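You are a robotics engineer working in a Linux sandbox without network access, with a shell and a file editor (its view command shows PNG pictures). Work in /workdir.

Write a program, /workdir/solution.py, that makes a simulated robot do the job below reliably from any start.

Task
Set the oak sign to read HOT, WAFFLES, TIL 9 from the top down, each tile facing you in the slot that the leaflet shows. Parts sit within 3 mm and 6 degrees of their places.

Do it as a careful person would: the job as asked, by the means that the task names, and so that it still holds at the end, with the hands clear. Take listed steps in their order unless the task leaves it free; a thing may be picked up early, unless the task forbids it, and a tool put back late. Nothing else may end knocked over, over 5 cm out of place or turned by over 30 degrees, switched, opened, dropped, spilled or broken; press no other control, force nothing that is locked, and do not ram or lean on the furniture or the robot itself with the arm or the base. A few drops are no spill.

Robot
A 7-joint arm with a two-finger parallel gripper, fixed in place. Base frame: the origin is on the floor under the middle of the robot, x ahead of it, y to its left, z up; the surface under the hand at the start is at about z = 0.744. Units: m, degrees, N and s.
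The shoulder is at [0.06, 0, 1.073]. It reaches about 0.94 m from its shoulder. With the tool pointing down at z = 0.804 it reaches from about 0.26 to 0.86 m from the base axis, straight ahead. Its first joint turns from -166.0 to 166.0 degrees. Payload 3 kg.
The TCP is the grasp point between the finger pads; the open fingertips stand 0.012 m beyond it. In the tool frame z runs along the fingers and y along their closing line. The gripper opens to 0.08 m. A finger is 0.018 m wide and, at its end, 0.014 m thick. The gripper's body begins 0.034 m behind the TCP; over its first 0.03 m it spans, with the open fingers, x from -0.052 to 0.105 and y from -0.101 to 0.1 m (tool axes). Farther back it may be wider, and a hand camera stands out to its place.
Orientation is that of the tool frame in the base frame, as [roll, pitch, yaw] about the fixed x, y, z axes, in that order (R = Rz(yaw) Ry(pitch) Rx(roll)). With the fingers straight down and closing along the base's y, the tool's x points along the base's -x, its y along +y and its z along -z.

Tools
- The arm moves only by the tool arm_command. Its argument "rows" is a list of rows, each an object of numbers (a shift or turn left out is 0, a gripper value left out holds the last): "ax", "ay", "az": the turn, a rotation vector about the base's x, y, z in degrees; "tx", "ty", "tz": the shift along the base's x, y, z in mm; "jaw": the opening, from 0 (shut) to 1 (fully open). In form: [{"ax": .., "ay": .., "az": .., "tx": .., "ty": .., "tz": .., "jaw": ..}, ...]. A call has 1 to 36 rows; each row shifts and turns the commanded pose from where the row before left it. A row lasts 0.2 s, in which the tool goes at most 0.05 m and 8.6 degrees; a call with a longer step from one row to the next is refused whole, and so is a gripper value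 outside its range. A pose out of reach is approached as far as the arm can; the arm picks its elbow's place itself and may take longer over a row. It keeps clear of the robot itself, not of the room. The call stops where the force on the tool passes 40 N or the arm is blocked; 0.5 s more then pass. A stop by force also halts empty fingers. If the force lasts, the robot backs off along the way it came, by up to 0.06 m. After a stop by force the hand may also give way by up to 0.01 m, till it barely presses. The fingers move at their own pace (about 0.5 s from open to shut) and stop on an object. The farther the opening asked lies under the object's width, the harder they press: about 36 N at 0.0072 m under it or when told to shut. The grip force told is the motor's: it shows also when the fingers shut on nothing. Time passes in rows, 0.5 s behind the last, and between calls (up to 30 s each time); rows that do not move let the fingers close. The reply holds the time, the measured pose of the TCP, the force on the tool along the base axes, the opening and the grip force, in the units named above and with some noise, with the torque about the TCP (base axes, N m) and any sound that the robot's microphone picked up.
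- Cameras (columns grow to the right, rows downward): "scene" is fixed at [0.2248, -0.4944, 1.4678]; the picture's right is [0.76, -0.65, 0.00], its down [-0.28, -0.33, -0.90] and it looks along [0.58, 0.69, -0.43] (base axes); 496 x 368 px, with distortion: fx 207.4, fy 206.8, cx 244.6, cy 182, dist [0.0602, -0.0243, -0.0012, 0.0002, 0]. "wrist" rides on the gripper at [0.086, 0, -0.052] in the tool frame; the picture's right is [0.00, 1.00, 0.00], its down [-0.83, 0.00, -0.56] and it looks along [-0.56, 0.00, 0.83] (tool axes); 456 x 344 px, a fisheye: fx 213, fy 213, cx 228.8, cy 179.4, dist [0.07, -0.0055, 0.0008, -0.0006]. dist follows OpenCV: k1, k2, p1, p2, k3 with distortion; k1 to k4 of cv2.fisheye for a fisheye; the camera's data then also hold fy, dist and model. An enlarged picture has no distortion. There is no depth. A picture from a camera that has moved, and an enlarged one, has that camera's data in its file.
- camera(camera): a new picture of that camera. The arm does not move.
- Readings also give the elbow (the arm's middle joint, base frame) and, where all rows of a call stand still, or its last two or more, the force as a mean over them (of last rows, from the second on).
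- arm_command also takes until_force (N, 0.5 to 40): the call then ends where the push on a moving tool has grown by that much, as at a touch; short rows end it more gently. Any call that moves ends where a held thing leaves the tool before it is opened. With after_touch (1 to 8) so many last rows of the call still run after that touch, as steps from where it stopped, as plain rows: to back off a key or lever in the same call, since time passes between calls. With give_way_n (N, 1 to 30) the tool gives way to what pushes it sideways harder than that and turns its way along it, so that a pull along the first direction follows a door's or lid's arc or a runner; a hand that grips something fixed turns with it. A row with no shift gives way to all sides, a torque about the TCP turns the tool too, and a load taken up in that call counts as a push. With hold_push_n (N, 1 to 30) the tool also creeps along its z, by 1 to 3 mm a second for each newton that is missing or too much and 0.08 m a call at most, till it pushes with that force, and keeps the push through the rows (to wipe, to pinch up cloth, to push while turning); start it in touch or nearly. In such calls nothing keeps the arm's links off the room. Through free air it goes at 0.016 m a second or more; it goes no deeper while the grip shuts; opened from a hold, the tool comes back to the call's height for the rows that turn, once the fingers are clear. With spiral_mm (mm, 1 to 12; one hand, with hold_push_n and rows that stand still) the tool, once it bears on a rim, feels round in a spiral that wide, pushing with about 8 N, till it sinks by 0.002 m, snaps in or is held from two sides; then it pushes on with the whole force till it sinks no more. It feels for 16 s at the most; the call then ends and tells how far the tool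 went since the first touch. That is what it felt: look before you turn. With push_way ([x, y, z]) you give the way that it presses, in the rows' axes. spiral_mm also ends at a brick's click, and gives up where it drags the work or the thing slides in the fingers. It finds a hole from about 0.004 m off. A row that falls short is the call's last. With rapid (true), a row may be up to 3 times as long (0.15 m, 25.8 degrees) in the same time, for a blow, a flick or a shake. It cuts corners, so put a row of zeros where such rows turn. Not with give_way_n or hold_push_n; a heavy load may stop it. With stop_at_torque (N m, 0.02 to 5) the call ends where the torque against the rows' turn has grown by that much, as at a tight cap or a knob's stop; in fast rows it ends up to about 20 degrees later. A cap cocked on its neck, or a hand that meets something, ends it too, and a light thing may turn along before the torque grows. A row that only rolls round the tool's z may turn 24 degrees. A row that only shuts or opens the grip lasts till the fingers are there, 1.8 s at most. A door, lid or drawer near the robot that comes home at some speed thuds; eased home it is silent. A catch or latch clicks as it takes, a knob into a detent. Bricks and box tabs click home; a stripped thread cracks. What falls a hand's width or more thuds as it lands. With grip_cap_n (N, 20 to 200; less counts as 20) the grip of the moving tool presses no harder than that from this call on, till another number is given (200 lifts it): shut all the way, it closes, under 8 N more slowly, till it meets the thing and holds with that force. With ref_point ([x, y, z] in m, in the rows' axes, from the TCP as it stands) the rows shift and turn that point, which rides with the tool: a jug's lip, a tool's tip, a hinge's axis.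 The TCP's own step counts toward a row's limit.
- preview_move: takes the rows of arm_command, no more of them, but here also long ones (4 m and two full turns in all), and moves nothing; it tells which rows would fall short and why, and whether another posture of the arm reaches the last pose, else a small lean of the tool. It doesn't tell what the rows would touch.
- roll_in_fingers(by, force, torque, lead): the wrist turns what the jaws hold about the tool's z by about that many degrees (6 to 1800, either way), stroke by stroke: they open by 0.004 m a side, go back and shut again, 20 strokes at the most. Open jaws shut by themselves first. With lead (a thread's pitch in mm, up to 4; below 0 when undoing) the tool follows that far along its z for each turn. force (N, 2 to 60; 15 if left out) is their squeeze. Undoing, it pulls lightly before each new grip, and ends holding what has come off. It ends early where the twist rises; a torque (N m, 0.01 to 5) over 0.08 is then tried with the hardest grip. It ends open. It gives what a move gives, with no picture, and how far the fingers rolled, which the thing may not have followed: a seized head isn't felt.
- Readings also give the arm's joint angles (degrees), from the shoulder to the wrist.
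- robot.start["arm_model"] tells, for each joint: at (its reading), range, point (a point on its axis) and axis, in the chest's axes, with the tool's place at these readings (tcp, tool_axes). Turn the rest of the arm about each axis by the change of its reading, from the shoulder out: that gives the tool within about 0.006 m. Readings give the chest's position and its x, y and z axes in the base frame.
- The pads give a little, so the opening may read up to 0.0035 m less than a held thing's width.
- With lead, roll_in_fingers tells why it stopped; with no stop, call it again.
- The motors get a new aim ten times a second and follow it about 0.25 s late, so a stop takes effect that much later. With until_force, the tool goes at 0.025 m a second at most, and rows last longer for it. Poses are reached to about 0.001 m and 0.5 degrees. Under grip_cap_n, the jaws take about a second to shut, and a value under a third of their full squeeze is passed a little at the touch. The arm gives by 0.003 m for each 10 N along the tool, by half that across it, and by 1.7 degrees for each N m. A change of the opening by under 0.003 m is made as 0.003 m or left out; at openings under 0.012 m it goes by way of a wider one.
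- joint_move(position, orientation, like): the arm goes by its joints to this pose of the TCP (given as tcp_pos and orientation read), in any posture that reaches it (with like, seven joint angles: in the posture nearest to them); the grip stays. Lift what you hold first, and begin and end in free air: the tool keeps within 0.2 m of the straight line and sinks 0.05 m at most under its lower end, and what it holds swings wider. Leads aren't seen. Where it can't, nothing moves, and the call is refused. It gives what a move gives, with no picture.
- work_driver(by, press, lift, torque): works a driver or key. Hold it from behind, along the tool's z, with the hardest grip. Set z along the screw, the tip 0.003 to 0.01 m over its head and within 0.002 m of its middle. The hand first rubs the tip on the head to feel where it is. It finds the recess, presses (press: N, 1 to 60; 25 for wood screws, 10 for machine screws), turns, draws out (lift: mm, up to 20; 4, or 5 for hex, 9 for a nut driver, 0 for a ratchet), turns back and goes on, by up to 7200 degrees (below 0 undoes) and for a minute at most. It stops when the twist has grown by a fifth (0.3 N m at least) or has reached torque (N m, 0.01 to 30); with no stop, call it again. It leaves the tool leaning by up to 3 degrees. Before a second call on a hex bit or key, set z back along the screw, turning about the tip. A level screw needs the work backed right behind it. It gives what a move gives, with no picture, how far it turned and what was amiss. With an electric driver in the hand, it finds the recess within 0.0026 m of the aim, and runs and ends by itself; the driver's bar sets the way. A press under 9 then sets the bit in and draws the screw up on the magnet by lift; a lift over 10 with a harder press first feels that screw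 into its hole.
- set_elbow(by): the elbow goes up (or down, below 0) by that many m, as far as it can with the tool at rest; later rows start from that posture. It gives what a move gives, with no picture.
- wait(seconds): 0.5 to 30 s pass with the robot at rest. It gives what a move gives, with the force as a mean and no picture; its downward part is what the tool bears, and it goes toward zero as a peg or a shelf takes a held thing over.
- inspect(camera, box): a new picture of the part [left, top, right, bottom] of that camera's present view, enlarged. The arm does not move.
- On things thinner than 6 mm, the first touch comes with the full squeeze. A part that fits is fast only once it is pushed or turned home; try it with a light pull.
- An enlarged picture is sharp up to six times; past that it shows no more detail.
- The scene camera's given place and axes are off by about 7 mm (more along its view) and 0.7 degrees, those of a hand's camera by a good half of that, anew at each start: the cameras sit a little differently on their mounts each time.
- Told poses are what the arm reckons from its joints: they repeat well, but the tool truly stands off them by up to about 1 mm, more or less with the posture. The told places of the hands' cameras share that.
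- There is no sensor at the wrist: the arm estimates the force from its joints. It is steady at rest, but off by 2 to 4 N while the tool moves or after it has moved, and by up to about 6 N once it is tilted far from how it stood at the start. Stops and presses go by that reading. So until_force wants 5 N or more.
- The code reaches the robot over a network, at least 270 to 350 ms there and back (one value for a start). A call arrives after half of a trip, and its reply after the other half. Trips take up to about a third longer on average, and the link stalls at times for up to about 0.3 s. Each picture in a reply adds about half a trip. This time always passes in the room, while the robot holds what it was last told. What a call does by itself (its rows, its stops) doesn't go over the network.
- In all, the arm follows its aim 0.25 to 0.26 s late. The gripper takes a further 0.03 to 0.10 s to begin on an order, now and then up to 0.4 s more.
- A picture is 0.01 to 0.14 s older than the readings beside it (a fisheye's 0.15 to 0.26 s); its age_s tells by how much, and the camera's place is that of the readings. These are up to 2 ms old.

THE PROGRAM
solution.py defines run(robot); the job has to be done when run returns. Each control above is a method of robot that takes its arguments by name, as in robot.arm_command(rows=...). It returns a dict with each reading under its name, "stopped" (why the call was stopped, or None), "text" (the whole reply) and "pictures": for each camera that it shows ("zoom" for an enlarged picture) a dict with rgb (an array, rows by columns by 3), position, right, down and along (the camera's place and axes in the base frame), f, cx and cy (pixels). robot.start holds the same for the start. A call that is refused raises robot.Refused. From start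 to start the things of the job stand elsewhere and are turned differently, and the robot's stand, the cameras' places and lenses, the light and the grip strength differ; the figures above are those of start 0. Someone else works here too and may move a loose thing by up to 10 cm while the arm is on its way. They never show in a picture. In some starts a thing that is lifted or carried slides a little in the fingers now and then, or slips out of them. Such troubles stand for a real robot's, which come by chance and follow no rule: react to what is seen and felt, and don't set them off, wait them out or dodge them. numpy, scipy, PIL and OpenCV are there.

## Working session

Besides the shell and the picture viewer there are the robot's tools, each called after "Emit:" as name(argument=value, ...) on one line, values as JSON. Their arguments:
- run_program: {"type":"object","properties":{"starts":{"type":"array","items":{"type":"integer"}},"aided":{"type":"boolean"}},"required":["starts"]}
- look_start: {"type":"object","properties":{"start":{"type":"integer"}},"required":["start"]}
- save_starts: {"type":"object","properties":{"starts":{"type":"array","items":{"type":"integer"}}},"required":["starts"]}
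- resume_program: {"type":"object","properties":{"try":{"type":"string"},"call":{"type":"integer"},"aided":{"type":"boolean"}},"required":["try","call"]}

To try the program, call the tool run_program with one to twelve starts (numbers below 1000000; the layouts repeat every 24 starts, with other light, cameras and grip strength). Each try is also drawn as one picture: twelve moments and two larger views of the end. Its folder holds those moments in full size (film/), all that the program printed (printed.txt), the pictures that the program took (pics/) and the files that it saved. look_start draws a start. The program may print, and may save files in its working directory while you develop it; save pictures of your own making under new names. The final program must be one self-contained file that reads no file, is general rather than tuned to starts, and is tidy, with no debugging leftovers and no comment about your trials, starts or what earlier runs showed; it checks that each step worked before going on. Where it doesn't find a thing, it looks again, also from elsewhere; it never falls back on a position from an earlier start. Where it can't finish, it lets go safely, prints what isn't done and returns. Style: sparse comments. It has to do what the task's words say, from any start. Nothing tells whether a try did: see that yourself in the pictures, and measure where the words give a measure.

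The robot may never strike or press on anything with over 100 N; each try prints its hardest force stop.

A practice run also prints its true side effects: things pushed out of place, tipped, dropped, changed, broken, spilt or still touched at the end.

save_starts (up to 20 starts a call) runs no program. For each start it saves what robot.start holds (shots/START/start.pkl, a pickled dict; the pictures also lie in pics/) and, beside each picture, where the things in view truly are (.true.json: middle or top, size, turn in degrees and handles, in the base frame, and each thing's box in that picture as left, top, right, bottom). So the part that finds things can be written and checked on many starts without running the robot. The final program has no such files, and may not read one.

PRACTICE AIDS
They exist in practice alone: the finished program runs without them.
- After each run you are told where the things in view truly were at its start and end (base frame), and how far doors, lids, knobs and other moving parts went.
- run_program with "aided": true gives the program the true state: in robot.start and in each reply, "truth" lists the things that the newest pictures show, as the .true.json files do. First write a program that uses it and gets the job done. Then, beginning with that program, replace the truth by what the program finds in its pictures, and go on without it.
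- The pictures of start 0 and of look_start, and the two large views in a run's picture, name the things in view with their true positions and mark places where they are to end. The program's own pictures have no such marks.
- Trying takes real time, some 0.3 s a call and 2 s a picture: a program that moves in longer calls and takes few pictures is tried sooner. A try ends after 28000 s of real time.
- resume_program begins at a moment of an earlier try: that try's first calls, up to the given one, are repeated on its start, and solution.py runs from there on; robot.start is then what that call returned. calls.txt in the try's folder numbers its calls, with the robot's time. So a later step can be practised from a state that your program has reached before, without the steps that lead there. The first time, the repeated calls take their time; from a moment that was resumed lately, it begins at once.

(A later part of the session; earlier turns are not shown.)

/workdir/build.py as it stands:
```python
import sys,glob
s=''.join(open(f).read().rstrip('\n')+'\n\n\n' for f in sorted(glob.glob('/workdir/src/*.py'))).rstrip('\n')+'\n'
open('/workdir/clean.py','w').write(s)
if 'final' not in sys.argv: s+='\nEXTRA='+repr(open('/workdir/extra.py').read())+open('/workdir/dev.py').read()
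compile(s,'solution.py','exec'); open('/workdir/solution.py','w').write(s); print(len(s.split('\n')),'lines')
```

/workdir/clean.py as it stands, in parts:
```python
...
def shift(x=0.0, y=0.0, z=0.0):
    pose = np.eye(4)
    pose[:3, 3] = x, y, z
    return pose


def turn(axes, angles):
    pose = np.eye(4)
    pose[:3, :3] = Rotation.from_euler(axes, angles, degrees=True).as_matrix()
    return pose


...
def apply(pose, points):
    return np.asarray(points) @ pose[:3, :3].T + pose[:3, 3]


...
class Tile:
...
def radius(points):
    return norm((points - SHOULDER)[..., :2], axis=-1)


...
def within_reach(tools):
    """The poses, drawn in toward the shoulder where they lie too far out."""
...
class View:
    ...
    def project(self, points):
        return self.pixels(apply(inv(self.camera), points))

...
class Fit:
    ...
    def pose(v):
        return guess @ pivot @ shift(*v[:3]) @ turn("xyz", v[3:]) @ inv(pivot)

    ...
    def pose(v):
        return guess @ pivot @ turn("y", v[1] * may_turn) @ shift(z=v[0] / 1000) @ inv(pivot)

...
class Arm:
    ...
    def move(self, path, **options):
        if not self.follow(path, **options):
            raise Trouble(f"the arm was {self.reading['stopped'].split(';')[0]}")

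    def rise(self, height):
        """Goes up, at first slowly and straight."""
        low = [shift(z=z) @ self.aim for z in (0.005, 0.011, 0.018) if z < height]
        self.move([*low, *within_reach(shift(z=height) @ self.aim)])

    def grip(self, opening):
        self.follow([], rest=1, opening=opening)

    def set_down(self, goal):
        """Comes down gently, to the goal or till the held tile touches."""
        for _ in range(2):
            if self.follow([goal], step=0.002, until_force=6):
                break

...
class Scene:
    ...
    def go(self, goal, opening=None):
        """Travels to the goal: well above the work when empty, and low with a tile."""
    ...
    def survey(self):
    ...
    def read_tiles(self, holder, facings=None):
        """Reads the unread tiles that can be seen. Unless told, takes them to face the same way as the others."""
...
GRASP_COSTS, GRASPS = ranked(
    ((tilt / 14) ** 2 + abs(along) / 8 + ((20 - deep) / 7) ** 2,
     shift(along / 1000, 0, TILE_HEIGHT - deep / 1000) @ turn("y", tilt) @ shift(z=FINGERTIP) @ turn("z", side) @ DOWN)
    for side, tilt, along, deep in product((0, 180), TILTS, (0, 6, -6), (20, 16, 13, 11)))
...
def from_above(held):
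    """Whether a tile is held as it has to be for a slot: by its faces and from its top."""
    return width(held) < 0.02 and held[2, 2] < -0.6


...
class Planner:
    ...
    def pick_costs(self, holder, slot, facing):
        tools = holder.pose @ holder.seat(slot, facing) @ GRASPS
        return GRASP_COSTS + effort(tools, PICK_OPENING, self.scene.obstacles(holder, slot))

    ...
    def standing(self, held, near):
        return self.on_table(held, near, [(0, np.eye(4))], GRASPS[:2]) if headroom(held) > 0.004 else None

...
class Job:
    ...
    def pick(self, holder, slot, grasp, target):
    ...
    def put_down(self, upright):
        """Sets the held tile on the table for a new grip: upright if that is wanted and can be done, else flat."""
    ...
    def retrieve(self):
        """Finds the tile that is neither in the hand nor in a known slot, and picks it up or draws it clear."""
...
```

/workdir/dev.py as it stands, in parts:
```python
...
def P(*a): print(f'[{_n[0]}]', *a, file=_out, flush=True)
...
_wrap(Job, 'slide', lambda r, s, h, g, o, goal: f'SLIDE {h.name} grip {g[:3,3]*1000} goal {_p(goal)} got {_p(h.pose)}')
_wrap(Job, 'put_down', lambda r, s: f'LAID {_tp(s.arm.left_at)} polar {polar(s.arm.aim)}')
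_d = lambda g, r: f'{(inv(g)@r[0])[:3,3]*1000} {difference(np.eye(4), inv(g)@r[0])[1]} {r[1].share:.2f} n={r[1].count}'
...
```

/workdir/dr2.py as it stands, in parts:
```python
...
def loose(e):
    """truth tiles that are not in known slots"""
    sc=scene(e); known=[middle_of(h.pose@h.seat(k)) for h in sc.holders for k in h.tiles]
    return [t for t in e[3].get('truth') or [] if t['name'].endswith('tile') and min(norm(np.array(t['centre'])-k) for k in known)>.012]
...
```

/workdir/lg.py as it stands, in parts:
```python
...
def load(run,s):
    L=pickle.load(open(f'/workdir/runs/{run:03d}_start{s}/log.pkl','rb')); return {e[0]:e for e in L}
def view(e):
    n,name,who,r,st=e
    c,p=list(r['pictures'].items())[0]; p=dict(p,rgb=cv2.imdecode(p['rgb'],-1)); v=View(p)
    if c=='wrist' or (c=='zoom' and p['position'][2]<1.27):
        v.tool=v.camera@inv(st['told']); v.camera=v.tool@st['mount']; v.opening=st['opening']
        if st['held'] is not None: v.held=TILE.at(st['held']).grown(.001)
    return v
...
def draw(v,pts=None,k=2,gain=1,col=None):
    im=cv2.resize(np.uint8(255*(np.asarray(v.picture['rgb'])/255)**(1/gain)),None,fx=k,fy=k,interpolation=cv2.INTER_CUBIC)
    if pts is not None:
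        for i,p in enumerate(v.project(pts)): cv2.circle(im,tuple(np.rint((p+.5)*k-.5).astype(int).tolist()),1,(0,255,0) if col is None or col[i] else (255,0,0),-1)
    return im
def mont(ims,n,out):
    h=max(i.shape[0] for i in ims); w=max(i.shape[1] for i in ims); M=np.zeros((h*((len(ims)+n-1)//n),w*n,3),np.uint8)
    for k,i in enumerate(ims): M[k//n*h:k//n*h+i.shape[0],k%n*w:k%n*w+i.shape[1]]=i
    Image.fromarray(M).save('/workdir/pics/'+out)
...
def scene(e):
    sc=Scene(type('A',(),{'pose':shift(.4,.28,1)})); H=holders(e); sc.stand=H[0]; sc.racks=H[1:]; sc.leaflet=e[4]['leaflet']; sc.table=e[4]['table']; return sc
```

```bash
cd /workdir && f(){ echo "== $1 $2"; grep -E "^\[($(($2-2))|$(($2-1))|$2|$(($2+1)))\]" runs/019_start$1/out.txt | sed -E 's/ +/ /g' | cut -c1-190; }; f 0 458; f 12 253; f 19 261; f 19 295; f 2 352; echo OK; f 19 329; f 12 287; f 2 386; python - <<'EOF'
from lg import *
L=load(19,19)
for n in (260,261,262,294,295,296,328,329,330): r=L[n][3]; print(n,r['tcp_pos'],r['orientation'],r['ft_force'],r['wrist_torque'],list(r['pictures']))
print(L[262][3]['text'])
EOF
```

```text
== 0 458
[456] mv move<travel<_travel 31 t=1025.2 err [ 1.3 0.2 -0.4] [0.3 0.1 0.1] F [0.3, -2.8, -0.3] w 0.0371 J [ -1 65 -24 64 9 117 -16] 
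[457] mv set_down<put_down<put_away 16 t=1029.5 err [1. 0.5 1.4] [-0.2 0. 0. ] F [0.9, -1.5, 2.2] w 0.0371 J [ -1 68 -25 62 11 116 -16] STOP stopped in row 16: the force on the tool changed 
[458] mv set_down<put_down<put_away 1 t=1030.5 err [ 0.5 -0.3 1.5] [ 0. -0. 0.1] F [1.5, -0.8, 3.9] w 0.0371 J [ -1 68 -25 62 11 116 -16] 
[459] mv grip<let_go<put_down 1 t=1031.8 err [-0.4 0.2 -0. ] [ 0.1 0.1 -0. ] F [1.3, -1.7, 1.1] w 0.053 J [ -1 68 -25 62 11 116 -16] 
== 12 253
[251] mv move<travel<_travel 28 t=596.6 err [ 0.2 -0.9 -0.1] [ 0.2 -0.3 0.1] F [1.0, -1.6, -2.6] w 0.0369 J [-37 36 0 115 46 82 23] 
[252] mv set_down<put_down<put_away 16 t=601.0 err [ 0.5 -1.1 1.2] [0. 0.2 0.2] F [2.1, -1.8, 1.4] w 0.0369 J [-37 40 0 113 46 80 22] STOP stopped in row 16: the force on the tool changed by
[253] mv set_down<put_down<put_away 1 t=602.1 err [ 0.4 -0.7 1.2] [0. 0. 0.1] F [1.8, -2.9, 4.6] w 0.0369 J [-37 40 0 114 46 80 21] 
[254] mv grip<let_go<put_down 1 t=603.3 err [-0.5 0.7 -0.4] [ 0. 0. -0.2] F [1.4, -1.8, -1.1] w 0.0528 J [-37 40 0 114 47 80 21] 
== 19 261
[259] mv move<travel<_travel 10 t=582.9 err [-0.1 0.5 0.2] [-0.1 -0.2 0.1] F [-1.5, 6.8, -0.2] w 0.0367 J [ 30 31 -21 131 78 77 18] 
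[260] set_elbow raise_elbow<go<put_down 0 t=584.4 err [ 0.2 -0.1 -0.2] [-0.1 -0.2 0.2] F [-2.0, 7.1, 0.8] w 0.0367 J [ 15 30 -5 131 73 70 20] 
[261] mv set_down<put_down<put_away 16 t=588.4 err [0.4 0.1 0.7] [ 0.4 0.1 -0.3] F [-2.4, 5.5, 2.8] w 0.0367 J [ 14 34 -4 129 74 69 18] 
[262] mv grip<let_go<put_down 1 t=589.4 err [-0. 0.6 -0.5] [ 0.2 0.1 -0.2] F [-3.1, 5.9, -0.9] w 0.0528 J [ 14 35 -4 129 74 69 17] 
== 19 295
[293] mv move<travel<_travel 1 t=673.1 err [ 1.1 0.9 -0.1] [-0. -0.3 0.1] F [-2.0, 5.1, 1.2] w 0.0367 J [ 38 40 -31 118 65 92 15] 
[294] set_elbow raise_elbow<go<put_down 0 t=674.7 err [1. 0.5 0. ] [-0.3 0.1 -0.1] F [-3.1, 5.5, 0.1] w 0.0367 J [ 17 35 -9 119 55 81 20] 
[295] mv set_down<put_down<put_away 16 t=678.7 err [0.2 0. 0.3] [ 0.4 -0. 0.1] F [-1.4, 6.1, 1.3] w 0.0367 J [ 16 40 -8 117 56 80 18] 
[296] mv grip<let_go<put_down 1 t=679.9 err [0.1 0. 0.2] [ 0.3 -0. 0. ] F [-1.6, 6.0, 0.9] w 0.0528 J [ 16 40 -8 117 56 80 18] 
== 2 352
[350] mv move<travel<_travel 36 t=795.8 err [ 0.5 -0.8 35.6] [ 0.5 -0.1 0.1] F [-2.8, 0.0, 1.1] w 0.0368 J [-33 39 -17 103 44 99 19] 
[351] mv move<travel<_travel 2 t=797.0 err [ 0.1 0.4 -0.3] [0.2 0.4 0.1] F [-3.1, 1.5, 1.7] w 0.0368 J [-33 43 -17 102 45 97 18] 
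[352] mv set_down<put_down<put_away 16 t=801.1 err [ 0.3 -0.4 1.3] [0.4 0.3 0.1] F [-3.2, 1.7, 4.4] w 0.0368 J [-32 47 -17 100 46 96 16] 
[353] mv grip<let_go<put_down 1 t=802.4 err [ 0.1 -0. -0.2] [-0.2 -0. 0.2] F [-2.7, 1.8, 1.3] w 0.0529 J [-32 47 -17 101 46 95 16] 
OK
== 19 329
[327] mv move<rise<retrieve 4 t=751.8 err [-0.5 -0.6 -0.2] [-0.1 0. 0. ] F [-0.7, -2.5, -1.4] w 0.0367 J [ 23 21 4 138 18 46 -162] 
[328] mv move<travel<_travel 36 t=760.1 err [-0.2 0.1 1.3] [ 0. -0.4 0.2] F [-2.3, 6.7, 0.8] w 0.0367 J [ 17 31 -11 128 71 74 20] 
[329] mv set_down<put_down<put_away 16 t=764.2 err [0. 0.3 1.3] [-0.2 0. 0.3] F [-1.7, 6.6, -0.5] w 0.0367 J [ 18 36 -11 125 73 74 18] 
[330] mv grip<let_go<put_down 1 t=765.4 err [-0.1 0.2 0.9] [-0.2 0.1 0.2] F [-1.5, 6.7, -0.3] w 0.0528 J [ 18 36 -11 125 73 74 18] 
== 12 287
[285] mv move<rise<retrieve 4 t=677.0 err [ 0.1 0.2 -0.3] [ 0. -0.1 0. ] F [-0.8, -0.4, -0.7] w 0.0369 J [ -53 23 29 140 37 27 -130] 
[286] mv move<travel<_travel 29 t=683.9 err [-0.6 -0.3 0. ] [-0.1 0. -0.1] F [1.7, -2.2, -1.3] w 0.0369 J [-45 38 10 113 42 79 27] 
[287] mv set_down<put_down<put_away 16 t=688.0 err [-0.6 -0.7 0.5] [-0.1 0. -0. ] F [1.7, -0.2, -1.1] w 0.0369 J [-45 42 10 111 42 77 26] 
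[288] mv grip<let_go<put_down 1 t=689.2 err [-0.5 -0.4 0.5] [-0.1 -0. -0.1] F [1.7, -0.2, -0.9] w 0.053 J [-45 42 10 111 42 77 26] 
== 2 386
[384] mv move<travel<_travel 27 t=883.7 err [ 0.2 -0.2 0.4] [-0.2 -0.2 0.5] F [-2.8, 1.6, 1.8] w 0.037 J [-25 44 -23 103 50 98 16] 
[385] set_elbow raise_elbow<go<put_down 0 t=885.1 err [ 0.3 0. -0. ] [-0. -0.2 -0.2] F [-2.9, 1.6, 1.8] w 0.037 J [-30 42 -17 104 48 95 18] 
[386] mv set_down<put_down<put_away 16 t=889.2 err [0.6 0.5 1.6] [0.4 0. 0.1] F [-3.5, 2.8, 5.0] w 0.037 J [-30 46 -16 102 48 94 17] 
[387] mv grip<let_go<put_down 1 t=890.4 err [ 0.2 0.1 -0.3] [-0. 0.4 -0. ] F [-3.3, 1.9, 2.0] w 0.0529 J [-30 46 -16 102 48 94 18] 
260 [0.4655, 0.2235, 0.8055] [179.6, -62.9, 110.6] [-2.0, 7.1, 0.8] [-0.23, 0.03, 0.08] []
261 [0.4657, 0.2235, 0.7758] [180.0, -63.5, 109.7] [-2.4, 5.5, 2.8] [-0.21, 0.09, 0.03] []
262 [0.4654, 0.2241, 0.7748] [-180.0, -63.4, 109.7] [-3.1, 5.9, -0.9] [-0.21, -0.02, -0.07] []
294 [0.4735, 0.2074, 0.8067] [-179.5, -62.9, 129.5] [-3.1, 5.5, 0.1] [-0.11, -0.08, 0.13] []
295 [0.4724, 0.2067, 0.7765] [179.4, -63.4, 130.6] [-1.4, 6.1, 1.3] [-0.12, 0.09, 0.34] []
296 [0.4723, 0.2067, 0.7765] [179.4, -63.4, 130.6] [-1.6, 6.0, 0.9] [-0.11, 0.08, 0.32] []
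328 [0.486, 0.2009, 0.8077] [179.2, -63.1, 110.9] [-2.3, 6.7, 0.8] [-0.3, 0.01, -0.05] []
329 [0.4862, 0.2011, 0.7772] [-179.8, -63.0, 110.1] [-1.7, 6.6, -0.5] [-0.25, 0.19, 0.01] []
330 [0.4861, 0.2011, 0.7772] [-179.7, -63.0, 110.0] [-1.5, 6.7, -0.3] [-0.25, 0.18, 0.06] []
time_s: 589.4
tcp_pos: [0.4654, 0.2241, 0.7748]
orientation: [-180.0, -63.4, 109.7]
ft_force: [-3.1, 5.9, -0.9]
mean force: [-2.92, 5.91, -0.13]
wrist_torque: [-0.21, -0.02, -0.07]
width: 0.0528
grasp_force: 0.0
joint angles: [14.2, 34.7, -4.1, 128.6, 74.4, 69.3, 17.3]
elbow: [0.3009, 0.0549, 1.2861]
joints allow a turn about the tool's z of: [100.0, -230.0]
chest position: [-0.0001, -0.0001, 1.0729]
chest axes: [[1.0, 0.0, 0.0], [0.0, 1.0, 0.0], [0.0, 0.0, 1.0]]
```

```bash
cd /workdir && cat > extra.py <<'EOF'
def _work(J):
    sc, arm = J.scene, J.arm
    sc.survey()
    rack = min(sc.racks, key=lambda r: radius(r.pose[:3, 3])); sc.read_tiles(rack)
    slot = min((k for k, t in rack.tiles.items() if t.letter != '?'), key=lambda k: radius(apply(rack.pose, rack.mouths[k])))
    while J.tile is None: J.pick(rack, slot, GRASPS[J.plan.pick_costs(rack, slot, rack.tiles[slot].facing).argmin()], 2)
    J.target = None; J.put_down(False); res = {}; k = 0
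    def tilt():
        ts = [t for t in arm.robot.camera(camera='wrist')['truth'] if t['name'].endswith('tile') and norm(np.array(t['centre']) - arm.pose[:3, 3]) < .08]
        return min(ts, key=lambda t: norm(np.array(t['centre']) - arm.pose[:3, 3]))['tilt'] if ts else 99
    while k < 30 and _n[0] < 600:
        try:
            if arm.held is None: J.failed_grasps = []; J.tile = Tile(); J.retrieve()
            if arm.held is None: continue
            tool = None if from_above(arm.held) else J.plan.standing(arm.held, arm.pose[:3, 3])
            if tool is None: J.put_down(False); continue
            sc.go(within_reach(shift(z=0.03) @ tool)[0]); fresh = 'F'
            while k < 30:
                v = 'ABCDE'[k % 5]; k += 1
                if v == 'E': arm.set_down(shift(z=0.002) @ tool)
                else: arm.set_down(shift(z=-0.0005) @ tool)
                if v in 'BD': arm.aim = arm.pose; arm.move([shift(z=0.0015) @ arm.aim], rest=1)
                held, arm.held = arm.held, None; p0 = arm.pose
                if v in 'CD': arm.grip(0.0375)
                arm.grip(0.053); p1 = arm.pose; arm.robot.wait(seconds=1); t = tilt()
                res.setdefault(v, []).append(int(t < 6)); P('EXP', v, fresh, t, (p1 - p0)[:3, 3] * 1000, ((p0 @ held)[2, 3] - sc.table) * 1000); fresh = 'r'
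                if t >= 6:
                    arm.left_at = p0 @ held; arm.rise(0.09); break
                arm.grip(0); arm.held = held; arm.rise(0.015)
        except Trouble as e: P('TROUBLE', e)
    print({v: ''.join(map(str, r)) for v, r in res.items()})
Job.work = _work; Job.missing = lambda s: []
EOF
python build.py
```

```text
1949 lines
```

Emit:
run_program(starts=[2,19,12,13], aided=true)

```text
start 2: the program ran to its end; ended at 89 s after 34 calls; force stops 0; side effects: none; picture: runs/020_start2/film.png
truly, at the start (base frame, m): oak sign stand middle [0.671, -0.229, 0.801], turned -98.0 degrees; letter a tile middle [0.566, -0.568, 0.784], turned 75.0 degrees; letter e tile middle [0.581, -0.514, 0.784], turned 75.0 degrees; letter f tile middle [0.595, -0.46, 0.784], turned 75.0 degrees; letter f tile middle [0.634, -0.587, 0.784], turned 75.0 degrees; letter h tile middle [0.648, -0.533, 0.784], turned 75.0 degrees; letter i tile middle [0.663, -0.479, 0.784], turned 75.0 degrees; letter l tile middle [0.701, -0.605, 0.784], turned 75.0 degrees; letter l tile middle [0.716, -0.551, 0.784], turned 75.0 degrees; letter o tile middle [0.625, 0.054, 0.784], turned 104.0 degrees; letter s tile middle [0.598, 0.163, 0.784], turned 104.0 degrees; letter t tile middle [0.693, 0.071, 0.784], turned 104.0 degrees; letter t tile middle [0.679, 0.126, 0.784], turned 104.0 degrees; letter w tile middle [0.666, 0.18, 0.784], turned 104.0 degrees; number nine tile middle [0.747, 0.143, 0.784], turned 104.0 degrees; waffle sign leaflet middle [0.403, 0.097, 0.882], turned 85.0 degrees
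truly, at the end (base frame, m): oak sign stand middle [0.671, -0.229, 0.801], turned -98.0 degrees; letter a tile middle [0.566, -0.568, 0.784], turned 75.0 degrees; letter e tile middle [0.581, -0.514, 0.784], turned 75.0 degrees; letter f tile middle [0.595, -0.46, 0.784], turned 75.0 degrees; letter f tile middle [0.634, -0.587, 0.784], turned 75.0 degrees; letter h tile middle [0.648, -0.533, 0.784], turned 75.0 degrees; letter i tile middle [0.663, -0.479, 0.784], turned 75.0 degrees; letter l tile middle [0.701, -0.605, 0.784], turned 75.0 degrees; letter l tile middle [0.716, -0.551, 0.784], turned 75.0 degrees; letter o tile middle [0.625, 0.054, 0.784], turned 104.0 degrees; letter s tile middle [0.418, -0.208, 0.752], turned -140.0 degrees; letter t tile middle [0.693, 0.071, 0.784], turned 104.0 degrees; letter t tile middle [0.679, 0.126, 0.784], turned 104.0 degrees; letter w tile middle [0.666, 0.18, 0.784], turned 104.0 degrees; number nine tile middle [0.747, 0.143, 0.784], turned 104.0 degrees; waffle sign leaflet middle [0.403, 0.097, 0.882], turned 85.0 degrees
CRASH Traceback (most recent call last):
  File "solution.py", line 1945, in run
    try: _run(_Robot(robot))
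         ~~~~^^^^^^^^^^^^^^^
  File "solution.py", line 1864, in run
    stage()
    ~~~~~^^
  File "<string>", line 7, in _work
  File "solution.py", line 1908, in g
    P(name, show(r, *a), f'{time.process_time()-t:.1f}s'); return r
            ~~~~^^^^^^^
TypeError: <lambda>() takes 2 positional arguments but 3 were given

start 19: the program ran to its end; ended at 84 s after 32 calls; force stops 0; side effects: none; picture: runs/020_start19/film.png
truly, at the start (base frame, m): oak sign stand middle [0.609, 0.453, 0.782], turned -124.0 degrees; letter a tile middle [0.743, 0.183, 0.766], turned 116.0 degrees; letter e tile middle [0.719, 0.234, 0.766], turned 116.0 degrees; letter f tile middle [0.695, 0.284, 0.766], turned 116.0 degrees; letter f tile middle [0.806, 0.214, 0.766], turned 116.0 degrees; letter h tile middle [0.782, 0.264, 0.766], turned 116.0 degrees; letter i tile middle [0.758, 0.315, 0.766], turned 116.0 degrees; letter l tile middle [0.869, 0.244, 0.766], turned 116.0 degrees; letter l tile middle [0.845, 0.294, 0.766], turned 116.0 degrees; letter o tile middle [0.371, 0.595, 0.766], turned 151.0 degrees; letter s tile middle [0.273, 0.65, 0.766], turned 151.0 degrees; letter t tile middle [0.405, 0.656, 0.766], turned 151.0 degrees; letter t tile middle [0.356, 0.683, 0.766], turned 151.0 degrees; letter w tile middle [0.308, 0.711, 0.766], turned 151.0 degrees; number nine tile middle [0.391, 0.744, 0.766], turned 151.0 degrees; waffle sign leaflet middle [0.164, 0.419, 0.863], turned 130.0 degrees
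truly, at the end (base frame, m): oak sign stand middle [0.609, 0.453, 0.782], turned -124.0 degrees; letter a tile middle [0.743, 0.183, 0.766], turned 116.0 degrees; letter f tile middle [0.806, 0.214, 0.766], turned 116.0 degrees; letter l tile middle [0.869, 0.244, 0.766], turned 116.0 degrees; letter l tile middle [0.845, 0.294, 0.766], turned 116.0 degrees; letter o tile middle [0.395, 0.47, 0.734], turned 140.0 degrees; letter s tile middle [0.273, 0.65, 0.766], turned 151.0 degrees; letter t tile middle [0.405, 0.656, 0.766], turned 151.0 degrees; letter t tile middle [0.356, 0.683, 0.766], turned 151.0 degrees; letter w tile middle [0.308, 0.711, 0.766], turned 151.0 degrees; number nine tile middle [0.391, 0.744, 0.766], turned 151.0 degrees; letter p tile middle [0.322, 0.622, 0.766], turned 151.0 degrees; waffle sign leaflet middle [0.164, 0.419, 0.863], turned 130.0 degrees; tile holder middle [0.356, 0.683, 0.739], turned 151.0 degrees; number six tile middle [0.44, 0.717, 0.766], turned 151.0 degrees
CRASH Traceback (most recent call last):
  File "solution.py", line 1945, in run
    try: _run(_Robot(robot))
         ~~~~^^^^^^^^^^^^^^^
  File "solution.py", line 1864, in run
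    stage()
    ~~~~~^^
  File "<string>", line 7, in _work
  File "solution.py", line 1908, in g
    P(name, show(r, *a), f'{time.process_time()-t:.1f}s'); return r
            ~~~~^^^^^^^
TypeError: <lambda>() takes 2 positional arguments but 3 were given

start 12: the program ran to its end; ended at 80 s after 29 calls; force stops 0; side effects: none; picture: runs/020_start12/film.png
truly, at the start (base frame, m): oak sign stand middle [0.795, -0.059, 0.792], turned 93.0 degrees; letter a tile middle [0.655, -0.452, 0.776], turned 116.0 degrees; letter e tile middle [0.63, -0.402, 0.776], turned 116.0 degrees; letter f tile middle [0.605, -0.352, 0.776], turned 116.0 degrees; letter f tile middle [0.717, -0.421, 0.776], turned 116.0 degrees; letter h tile middle [0.693, -0.371, 0.776], turned 116.0 degrees; letter i tile middle [0.668, -0.321, 0.776], turned 116.0 degrees; letter l tile middle [0.78, -0.39, 0.776], turned 116.0 degrees; letter l tile middle [0.755, -0.34, 0.776], turned 116.0 degrees; letter o tile middle [0.74, 0.176, 0.776], turned 119.0 degrees; letter s tile middle [0.686, 0.274, 0.776], turned 119.0 degrees; letter t tile middle [0.801, 0.209, 0.776], turned 119.0 degrees; letter t tile middle [0.774, 0.258, 0.776], turned 119.0 degrees; letter w tile middle [0.747, 0.307, 0.776], turned 119.0 degrees; number nine tile middle [0.836, 0.292, 0.776], turned 119.0 degrees; waffle sign leaflet middle [0.514, 0.173, 0.873], turned 106.0 degrees
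truly, at the end (base frame, m): oak sign stand middle [0.795, -0.059, 0.792], turned 93.0 degrees; letter a tile middle [0.655, -0.452, 0.776], turned 116.0 degrees; letter e tile middle [0.63, -0.402, 0.776], turned 116.0 degrees; letter f tile middle [0.552, -0.149, 0.744], turned -140.0 degrees; letter f tile middle [0.717, -0.421, 0.776], turned 116.0 degrees; letter h tile middle [0.693, -0.371, 0.776], turned 116.0 degrees; letter i tile middle [0.668, -0.321, 0.776], turned 116.0 degrees; letter l tile middle [0.78, -0.39, 0.776], turned 116.0 degrees; letter l tile middle [0.755, -0.34, 0.776], turned 116.0 degrees; letter o tile middle [0.74, 0.176, 0.776], turned 119.0 degrees; letter s tile middle [0.686, 0.274, 0.776], turned 119.0 degrees; letter t tile middle [0.801, 0.209, 0.776], turned 119.0 degrees; letter t tile middle [0.774, 0.258, 0.776], turned 119.0 degrees; letter w tile middle [0.747, 0.307, 0.776], turned 119.0 degrees; number nine tile middle [0.836, 0.292, 0.776], turned 119.0 degrees; letter m tile middle [0.73, -0.29, 0.776], turned 116.0 degrees
CRASH Traceback (most recent call last):
  File "solution.py", line 1945, in run
    try: _run(_Robot(robot))
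         ~~~~^^^^^^^^^^^^^^^
  File "solution.py", line 1864, in run
    stage()
    ~~~~~^^
  File "<string>", line 7, in _work
  File "solution.py", line 1908, in g
    P(name, show(r, *a), f'{time.process_time()-t:.1f}s'); return r
            ~~~~^^^^^^^
TypeError: <lambda>() takes 2 positional arguments but 3 were given

start 13: the program ran to its end; ended at 72 s after 28 calls; force stops 0; side effects: none; picture: runs/020_start13/film.png
truly, at the start (base frame, m): oak sign stand middle [0.522, 0.325, 0.798], turned -105.0 degrees; letter a tile middle [0.261, 0.635, 0.782], turned -12.0 degrees; letter e tile middle [0.315, 0.623, 0.782], turned -12.0 degrees; letter f tile middle [0.37, 0.611, 0.782], turned -12.0 degrees; letter f tile middle [0.246, 0.566, 0.782], turned -12.0 degrees; letter h tile middle [0.3, 0.555, 0.782], turned -12.0 degrees; letter i tile middle [0.355, 0.543, 0.782], turned -12.0 degrees; letter l tile middle [0.231, 0.498, 0.782], turned -12.0 degrees; letter l tile middle [0.286, 0.486, 0.782], turned -12.0 degrees; letter o tile middle [0.727, 0.196, 0.782], turned -58.0 degrees; letter s tile middle [0.788, 0.101, 0.782], turned -58.0 degrees; letter t tile middle [0.668, 0.158, 0.782], turned -58.0 degrees; letter t tile middle [0.699, 0.111, 0.782], turned -58.0 degrees; letter w tile middle [0.729, 0.064, 0.782], turned -58.0 degrees; number nine tile middle [0.639, 0.073, 0.782], turned -58.0 degrees; letter m tile middle [0.34, 0.474, 0.782], turned -12.0 degrees
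truly, at the end (base frame, m): oak sign stand middle [0.522, 0.325, 0.798], turned -105.0 degrees; letter a tile middle [0.261, 0.635, 0.782], turned -12.0 degrees; letter e tile middle [0.315, 0.623, 0.782], turned -12.0 degrees; letter f tile middle [0.37, 0.611, 0.782], turned -12.0 degrees; letter f tile middle [0.246, 0.567, 0.782], turned -12.0 degrees; letter h tile middle [0.3, 0.555, 0.782], turned -12.0 degrees; letter i tile middle [0.355, 0.543, 0.782], turned -12.0 degrees; letter l tile middle [0.48, 0.624, 0.75], turned -120.0 degrees; letter l tile middle [0.286, 0.486, 0.782], turned -12.0 degrees; letter o tile middle [0.727, 0.196, 0.782], turned -58.0 degrees; letter s tile middle [0.788, 0.101, 0.782], turned -58.0 degrees; letter t tile middle [0.668, 0.158, 0.782], turned -58.0 degrees; letter t tile middle [0.699, 0.111, 0.782], turned -58.0 degrees; letter w tile middle [0.729, 0.064, 0.782], turned -58.0 degrees; number nine tile middle [0.639, 0.073, 0.782], turned -58.0 degrees; letter m tile middle [0.34, 0.474, 0.782], turned -12.0 degrees
CRASH Traceback (most recent call last):
  File "solution.py", line 1945, in run
    try: _run(_Robot(robot))
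         ~~~~^^^^^^^^^^^^^^^
  File "solution.py", line 1864, in run
    stage()
    ~~~~~^^
  File "<string>", line 7, in _work
  File "solution.py", line 1908, in g
    P(name, show(r, *a), f'{time.process_time()-t:.1f}s'); return r
            ~~~~^^^^^^^
TypeError: <lambda>() takes 2 positional arguments but 3 were given
```

```bash
cd /workdir && sed -i "s/_wrap(Job, 'put_down', lambda r, s:/_wrap(Job, 'put_down', lambda r, s, *a:/" dev.py && python build.py
```

```text
1949 lines
```

Emit:
run_program(starts=[2,19,12], aided=true)

```text
start 2: the program ran to its end; ended at 916 s after 437 calls; force stops 0; side effects: none; picture: runs/021_start2/film.png
truly, at the start (base frame, m): oak sign stand middle [0.671, -0.229, 0.801], turned -98.0 degrees; letter a tile middle [0.566, -0.568, 0.784], turned 75.0 degrees; letter e tile middle [0.581, -0.514, 0.784], turned 75.0 degrees; letter f tile middle [0.595, -0.46, 0.784], turned 75.0 degrees; letter f tile middle [0.634, -0.587, 0.784], turned 75.0 degrees; letter h tile middle [0.648, -0.533, 0.784], turned 75.0 degrees; letter i tile middle [0.663, -0.479, 0.784], turned 75.0 degrees; letter l tile middle [0.701, -0.605, 0.784], turned 75.0 degrees; letter l tile middle [0.716, -0.551, 0.784], turned 75.0 degrees; letter o tile middle [0.625, 0.054, 0.784], turned 104.0 degrees; letter s tile middle [0.598, 0.163, 0.784], turned 104.0 degrees; letter t tile middle [0.693, 0.071, 0.784], turned 104.0 degrees; letter t tile middle [0.679, 0.126, 0.784], turned 104.0 degrees; letter w tile middle [0.666, 0.18, 0.784], turned 104.0 degrees; number nine tile middle [0.747, 0.143, 0.784], turned 104.0 degrees; waffle sign leaflet middle [0.403, 0.097, 0.882], turned 85.0 degrees
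truly, at the end (base frame, m): oak sign stand middle [0.671, -0.229, 0.801], turned -98.0 degrees; letter a tile middle [0.566, -0.568, 0.784], turned 75.0 degrees; letter e tile middle [0.581, -0.514, 0.784], turned 75.0 degrees; letter f tile middle [0.595, -0.46, 0.784], turned 75.0 degrees; letter f tile middle [0.634, -0.587, 0.784], turned 75.0 degrees; letter h tile middle [0.648, -0.533, 0.784], turned 75.0 degrees; letter i tile middle [0.663, -0.479, 0.784], turned 75.0 degrees; letter l tile middle [0.701, -0.605, 0.784], turned 75.0 degrees; letter l tile middle [0.716, -0.551, 0.784], turned 75.0 degrees; letter o tile middle [0.625, 0.054, 0.784], turned 104.0 degrees; letter s tile middle [0.418, -0.271, 0.752], turned 60.0 degrees; tile holder middle [0.648, -0.533, 0.758], turned 75.0 degrees; waffle sign leaflet middle [0.403, 0.097, 0.882], turned 85.0 degrees; letter m tile middle [0.731, -0.497, 0.784], turned 75.0 degrees
{'A': '011111', 'B': '111110', 'C': '100101', 'D': '111110', 'E': '111111'}

start 19: the program ran to its end; ended at 924 s after 448 calls; force stops 0; side effects: none; picture: runs/021_start19/film.png
truly, at the start (base frame, m): oak sign stand middle [0.609, 0.453, 0.782], turned -124.0 degrees; letter a tile middle [0.743, 0.183, 0.766], turned 116.0 degrees; letter e tile middle [0.719, 0.234, 0.766], turned 116.0 degrees; letter f tile middle [0.695, 0.284, 0.766], turned 116.0 degrees; letter f tile middle [0.806, 0.214, 0.766], turned 116.0 degrees; letter h tile middle [0.782, 0.264, 0.766], turned 116.0 degrees; letter i tile middle [0.758, 0.315, 0.766], turned 116.0 degrees; letter l tile middle [0.869, 0.244, 0.766], turned 116.0 degrees; letter l tile middle [0.845, 0.294, 0.766], turned 116.0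 degrees; letter o tile middle [0.371, 0.595, 0.766], turned 151.0 degrees; letter s tile middle [0.273, 0.65, 0.766], turned 151.0 degrees; letter t tile middle [0.405, 0.656, 0.766], turned 151.0 degrees; letter t tile middle [0.356, 0.683, 0.766], turned 151.0 degrees; letter w tile middle [0.308, 0.711, 0.766], turned 151.0 degrees; number nine tile middle [0.391, 0.744, 0.766], turned 151.0 degrees; waffle sign leaflet middle [0.164, 0.419, 0.863], turned 130.0 degrees
truly, at the end (base frame, m): oak sign stand middle [0.609, 0.453, 0.782], turned -124.0 degrees; letter a tile middle [0.743, 0.183, 0.766], turned 116.0 degrees; letter e tile middle [0.719, 0.234, 0.766], turned 116.0 degrees; letter f tile middle [0.695, 0.284, 0.766], turned 116.0 degrees; letter f tile middle [0.806, 0.214, 0.766], turned 116.0 degrees; letter h tile middle [0.782, 0.264, 0.766], turned 116.0 degrees; letter i tile middle [0.758, 0.315, 0.766], turned 116.0 degrees; letter l tile middle [0.869, 0.244, 0.766], turned 116.0 degrees; letter l tile middle [0.845, 0.294, 0.766], turned 116.0 degrees; letter o tile middle [0.409, 0.241, 0.734], turned -140.0 degrees; letter s tile middle [0.273, 0.65, 0.766], turned 151.0 degrees; letter t tile middle [0.405, 0.656, 0.766], turned 151.0 degrees; letter t tile middle [0.356, 0.683, 0.766], turned 151.0 degrees; letter w tile middle [0.308, 0.711, 0.766], turned 151.0 degrees; number nine tile middle [0.391, 0.744, 0.766], turned 151.0 degrees; waffle sign leaflet middle [0.164, 0.419, 0.863], turned 130.0 degrees
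{'A': '111110', 'B': '011111', 'C': '011111', 'D': '111101', 'E': '111101'}

start 12: the program ran to its end; ended at 778 s after 377 calls; force stops 0; side effects: none; picture: runs/021_start12/film.png
truly, at the start (base frame, m): oak sign stand middle [0.795, -0.059, 0.792], turned 93.0 degrees; letter a tile middle [0.655, -0.452, 0.776], turned 116.0 degrees; letter e tile middle [0.63, -0.402, 0.776], turned 116.0 degrees; letter f tile middle [0.605, -0.352, 0.776], turned 116.0 degrees; letter f tile middle [0.717, -0.421, 0.776], turned 116.0 degrees; letter h tile middle [0.693, -0.371, 0.776], turned 116.0 degrees; letter i tile middle [0.668, -0.321, 0.776], turned 116.0 degrees; letter l tile middle [0.78, -0.39, 0.776], turned 116.0 degrees; letter l tile middle [0.755, -0.34, 0.776], turned 116.0 degrees; letter o tile middle [0.74, 0.176, 0.776], turned 119.0 degrees; letter s tile middle [0.686, 0.274, 0.776], turned 119.0 degrees; letter t tile middle [0.801, 0.209, 0.776], turned 119.0 degrees; letter t tile middle [0.774, 0.258, 0.776], turned 119.0 degrees; letter w tile middle [0.747, 0.307, 0.776], turned 119.0 degrees; number nine tile middle [0.836, 0.292, 0.776], turned 119.0 degrees; waffle sign leaflet middle [0.514, 0.173, 0.873], turned 106.0 degrees
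truly, at the end (base frame, m): oak sign stand middle [0.795, -0.059, 0.792], turned 93.0 degrees; letter f tile middle [0.553, -0.14, 0.744], turned 40.0 degrees; letter i tile middle [0.668, -0.321, 0.776], turned 116.0 degrees; letter o tile middle [0.74, 0.176, 0.776], turned 119.0 degrees; letter s tile middle [0.686, 0.274, 0.776], turned 119.0 degrees; letter t tile middle [0.801, 0.209, 0.776], turned 119.0 degrees; letter t tile middle [0.774, 0.258, 0.776], turned 119.0 degrees; letter w tile middle [0.747, 0.307, 0.776], turned 119.0 degrees; number nine tile middle [0.836, 0.292, 0.776], turned 119.0 degrees; letter m tile middle [0.73, -0.29, 0.776], turned 116.0 degrees; tile holder middle [0.693, -0.371, 0.749], turned 116.0 degrees; waffle sign leaflet middle [0.514, 0.173, 0.873], turned 106.0 degrees; letter p tile middle [0.713, 0.225, 0.776], turned 119.0 degrees
{'A': '111111', 'B': '101111', 'C': '011111', 'D': '011111', 'E': '011111'}
```

```bash
cd /workdir && grep -h EXP runs/021_start*/out.txt | awk '$4=="F" || $5>5' | sed -E 's/ +/ /g'; python - <<'EOF'
from lg import *
ims=[]
for s,n in ((0,213),(1,243),(19,336)):
    L=load(19,s)
    for m in [m for m in range(n-6,n+1) if L[m][1]=='inspect'][:2]:
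        v=view(L[m]); sc=scene(L[m]); t=[t for t in L[m][3]['truth'] if t['name'].endswith('tile') and abs(t['centre'][2]-sc.table-.0295)<.003]
        if not t: continue
        x,y=v.project(np.array(t[0]['centre'])).astype(int); im=draw(v,None,1,1.5)[max(y-90,0):y+90,max(x-90,0):x+90]; ims.append(cv2.resize(im,None,fx=2.2,fy=2.2,interpolation=cv2.INTER_CUBIC))
    del L
mont(ims,3,'a.png')
EOF
```

```text
[47] EXP A F 0 [-0.1 0. -0.1] 0.3916246532253975
[63] EXP C r 90 [ 0. -0.1 -0.9] 0.1587478258966435
[103] EXP D F 90 [0.1 0. 0.1] 1.0019505622317348
[122] EXP E F 90 [0. 0. 0.2] 2.4356306060532296
[159] EXP A F 1 [ 0.1 -0.1 -1.2] 0.1462459786292225
[166] EXP B r 90 [0. 0. 0.] 0.5242721559589603
[202] EXP C F 1 [-0.1 0.1 -1.1] 0.3888733226240504
[50] EXP A F 0 [ 0.1 -0.1 0.1] 0.6805702767225252
[57] EXP B r 90 [0. 0. 0.] 0.6568850410110239
[130] EXP C F 90 [ 0. 0. -0.1] -0.22949409201966642
[169] EXP D F 0 [ 0.1 -0.3 0. ] 1.1600134978222432
[321] EXP D r 90 [0. 0. 0.1] 8.803496301996061
[359] EXP E F 90 [0.1 0. 0. ] 1.945918672023761
[397] EXP A F 90 [0. 0. 0.] -0.15230952529765585
[417] EXP B F 0 [0. 0. 0.] 0.9431245216193762
[53] EXP A F 90 [-0.3 -0.2 -0.9] 0.5994350386523406
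[89] EXP B F 0 [ 0. -0.1 -0.1] 1.7109406806145033
[135] EXP C r 90 [0.1 0. 0. ] 3.1896849872024013
[173] EXP D F 0 [ 0. 0. -0.1] 1.4726168615915025
[202] EXP C r 90 [0.1 0. 0. ] 3.450042788029073
[223] EXP D F 0 [0. 0. 0.1] 1.4284658440114617
[291] EXP C r 90 [-0.1 0.1 0. ] 4.52724334227772
[327] EXP D F 0 [0. 0. 0.] 1.6212220396945032
[348] EXP B r 90 [0.1 0. 0. ] 3.8212003804387606
[384] EXP C F 0 [0. 0. 0.1] 0.622533832569605
[393] EXP D r 90 [ 0.1 -0.1 0. ] 0.6318930788477006
[429] EXP E F 1 [ 0.1 -0.2 -0.2] 1.9871771196624533
```

View /workdir/pics/a.png

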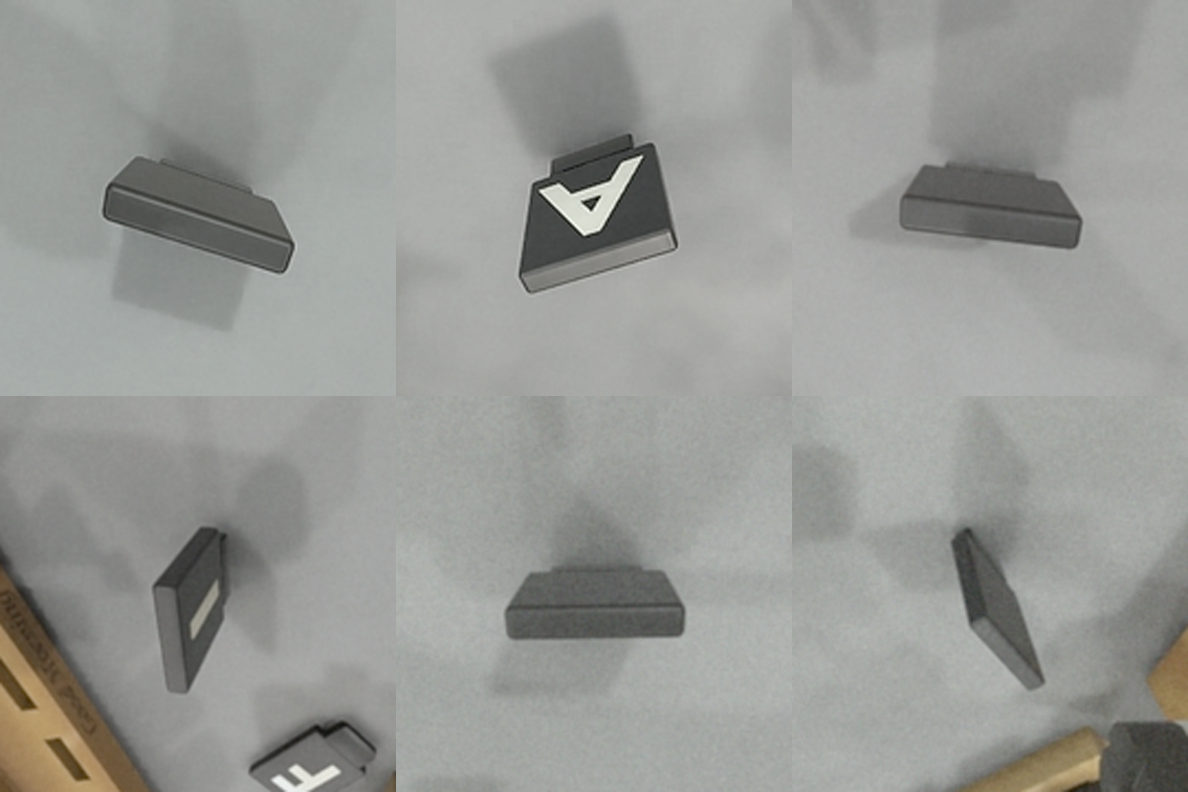

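```bash
cd /workdir && cat > mkloose.py <<'EOF'
from dr2 import *
import os
os.makedirs('ds',exist_ok=True)
for run in map(int,sys.argv[1:]):
  for d in sorted(glob.glob(f'runs/{run:03d}_start*')):
    s=int(d.split('start')[1]); L=load(run,s); far=[]; close=[]; cur=[]; kind=None; last=None; fresh=True
    for n,e in L.items():
        if e[1] not in('camera','inspect'):
            if e[4]['held'] is not None and 'tcp_pos' in e[3]: last=shift(*e[3]['tcp_pos'])@turn('xyz',e[3]['orientation'])@e[4]['held']; fresh=True
            continue
        k='far' if 'spots_near' in e[2] else 'close' if 'views_of' in e[2] else None
        if k!=kind: cur=[]
        kind=k; cur.append(e)
        if k and len(cur)==3:
            ts={tuple(t['centre']):t for x in cur for t in loose(x)}
            if ts: (far if k=='far' else close).append(dict(id=(run,s,n),es=cur,truth=list(ts.values()),last=last,fresh=fresh))
            if k=='far': fresh=False
            cur=[]
    pickle.dump((far,close),open(f'ds/{run}_{s}.pkl','wb')); print(run,s,len(far),len(close),end=' | '); del L
EOF
python mkloose.py 16 17 18 19; du -sh ds; grep -h "find_tile" runs/019_start9/out.txt | sed -n '24,27p'
```

```text
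16 0 0 2 | 16 12 0 9 | 16 16 0 2 | 16 18 0 2 | 16 2 0 0 | 16 23 0 16 | 16 3 0 0 | 16 30 0 0 | 16 4 0 10 | 16 46 0 7 | 17 16 0 0 | 17 23 0 0 | 17 46 0 0 | 18 0 51 142 | 18 1 3 71 | 18 12 15 83 | 18 13 17 97 | 18 16 0 3 | 18 18 25 88 | 18 2 20 66 | 18 23 16 84 | 18 3 4 66 | 18 30 17 80 | 18 4 12 81 | 18 46 10 68 | 19 0 5 16 | 19 1 5 9 | 19 12 10 18 | 19 13 9 17 | 19 19 4 13 | 19 2 4 15 | 19 20 10 15 | 19 23 4 8 | 19 25 11 18 | 19 9 16 30 | 1.2G	ds
[567] find_tile LOOSE [231.1 394.4 752.9] normal [-3.8  5.4  7.5] up [8.2 5.8 0. ] 0.35 0.8s
[573] find_tile LOOSE [278.7 424.4 750. ] normal [ 0.6 -2.3 -9.7] up [-8.1 -5.7  0.9] 0.33 0.8s
[579] find_tile LOOSE [360.2 224.3 754.4] normal [ 2.2 -9.   3.7] up [-9.1 -0.6  4. ] 0.32 0.8s
[594] find_tile LOOSE [279.1 424.  749. ] normal [-0.1 -1.7 -9.8] up [-7.8 -6.1  1.2] 0.23 1.4s
```

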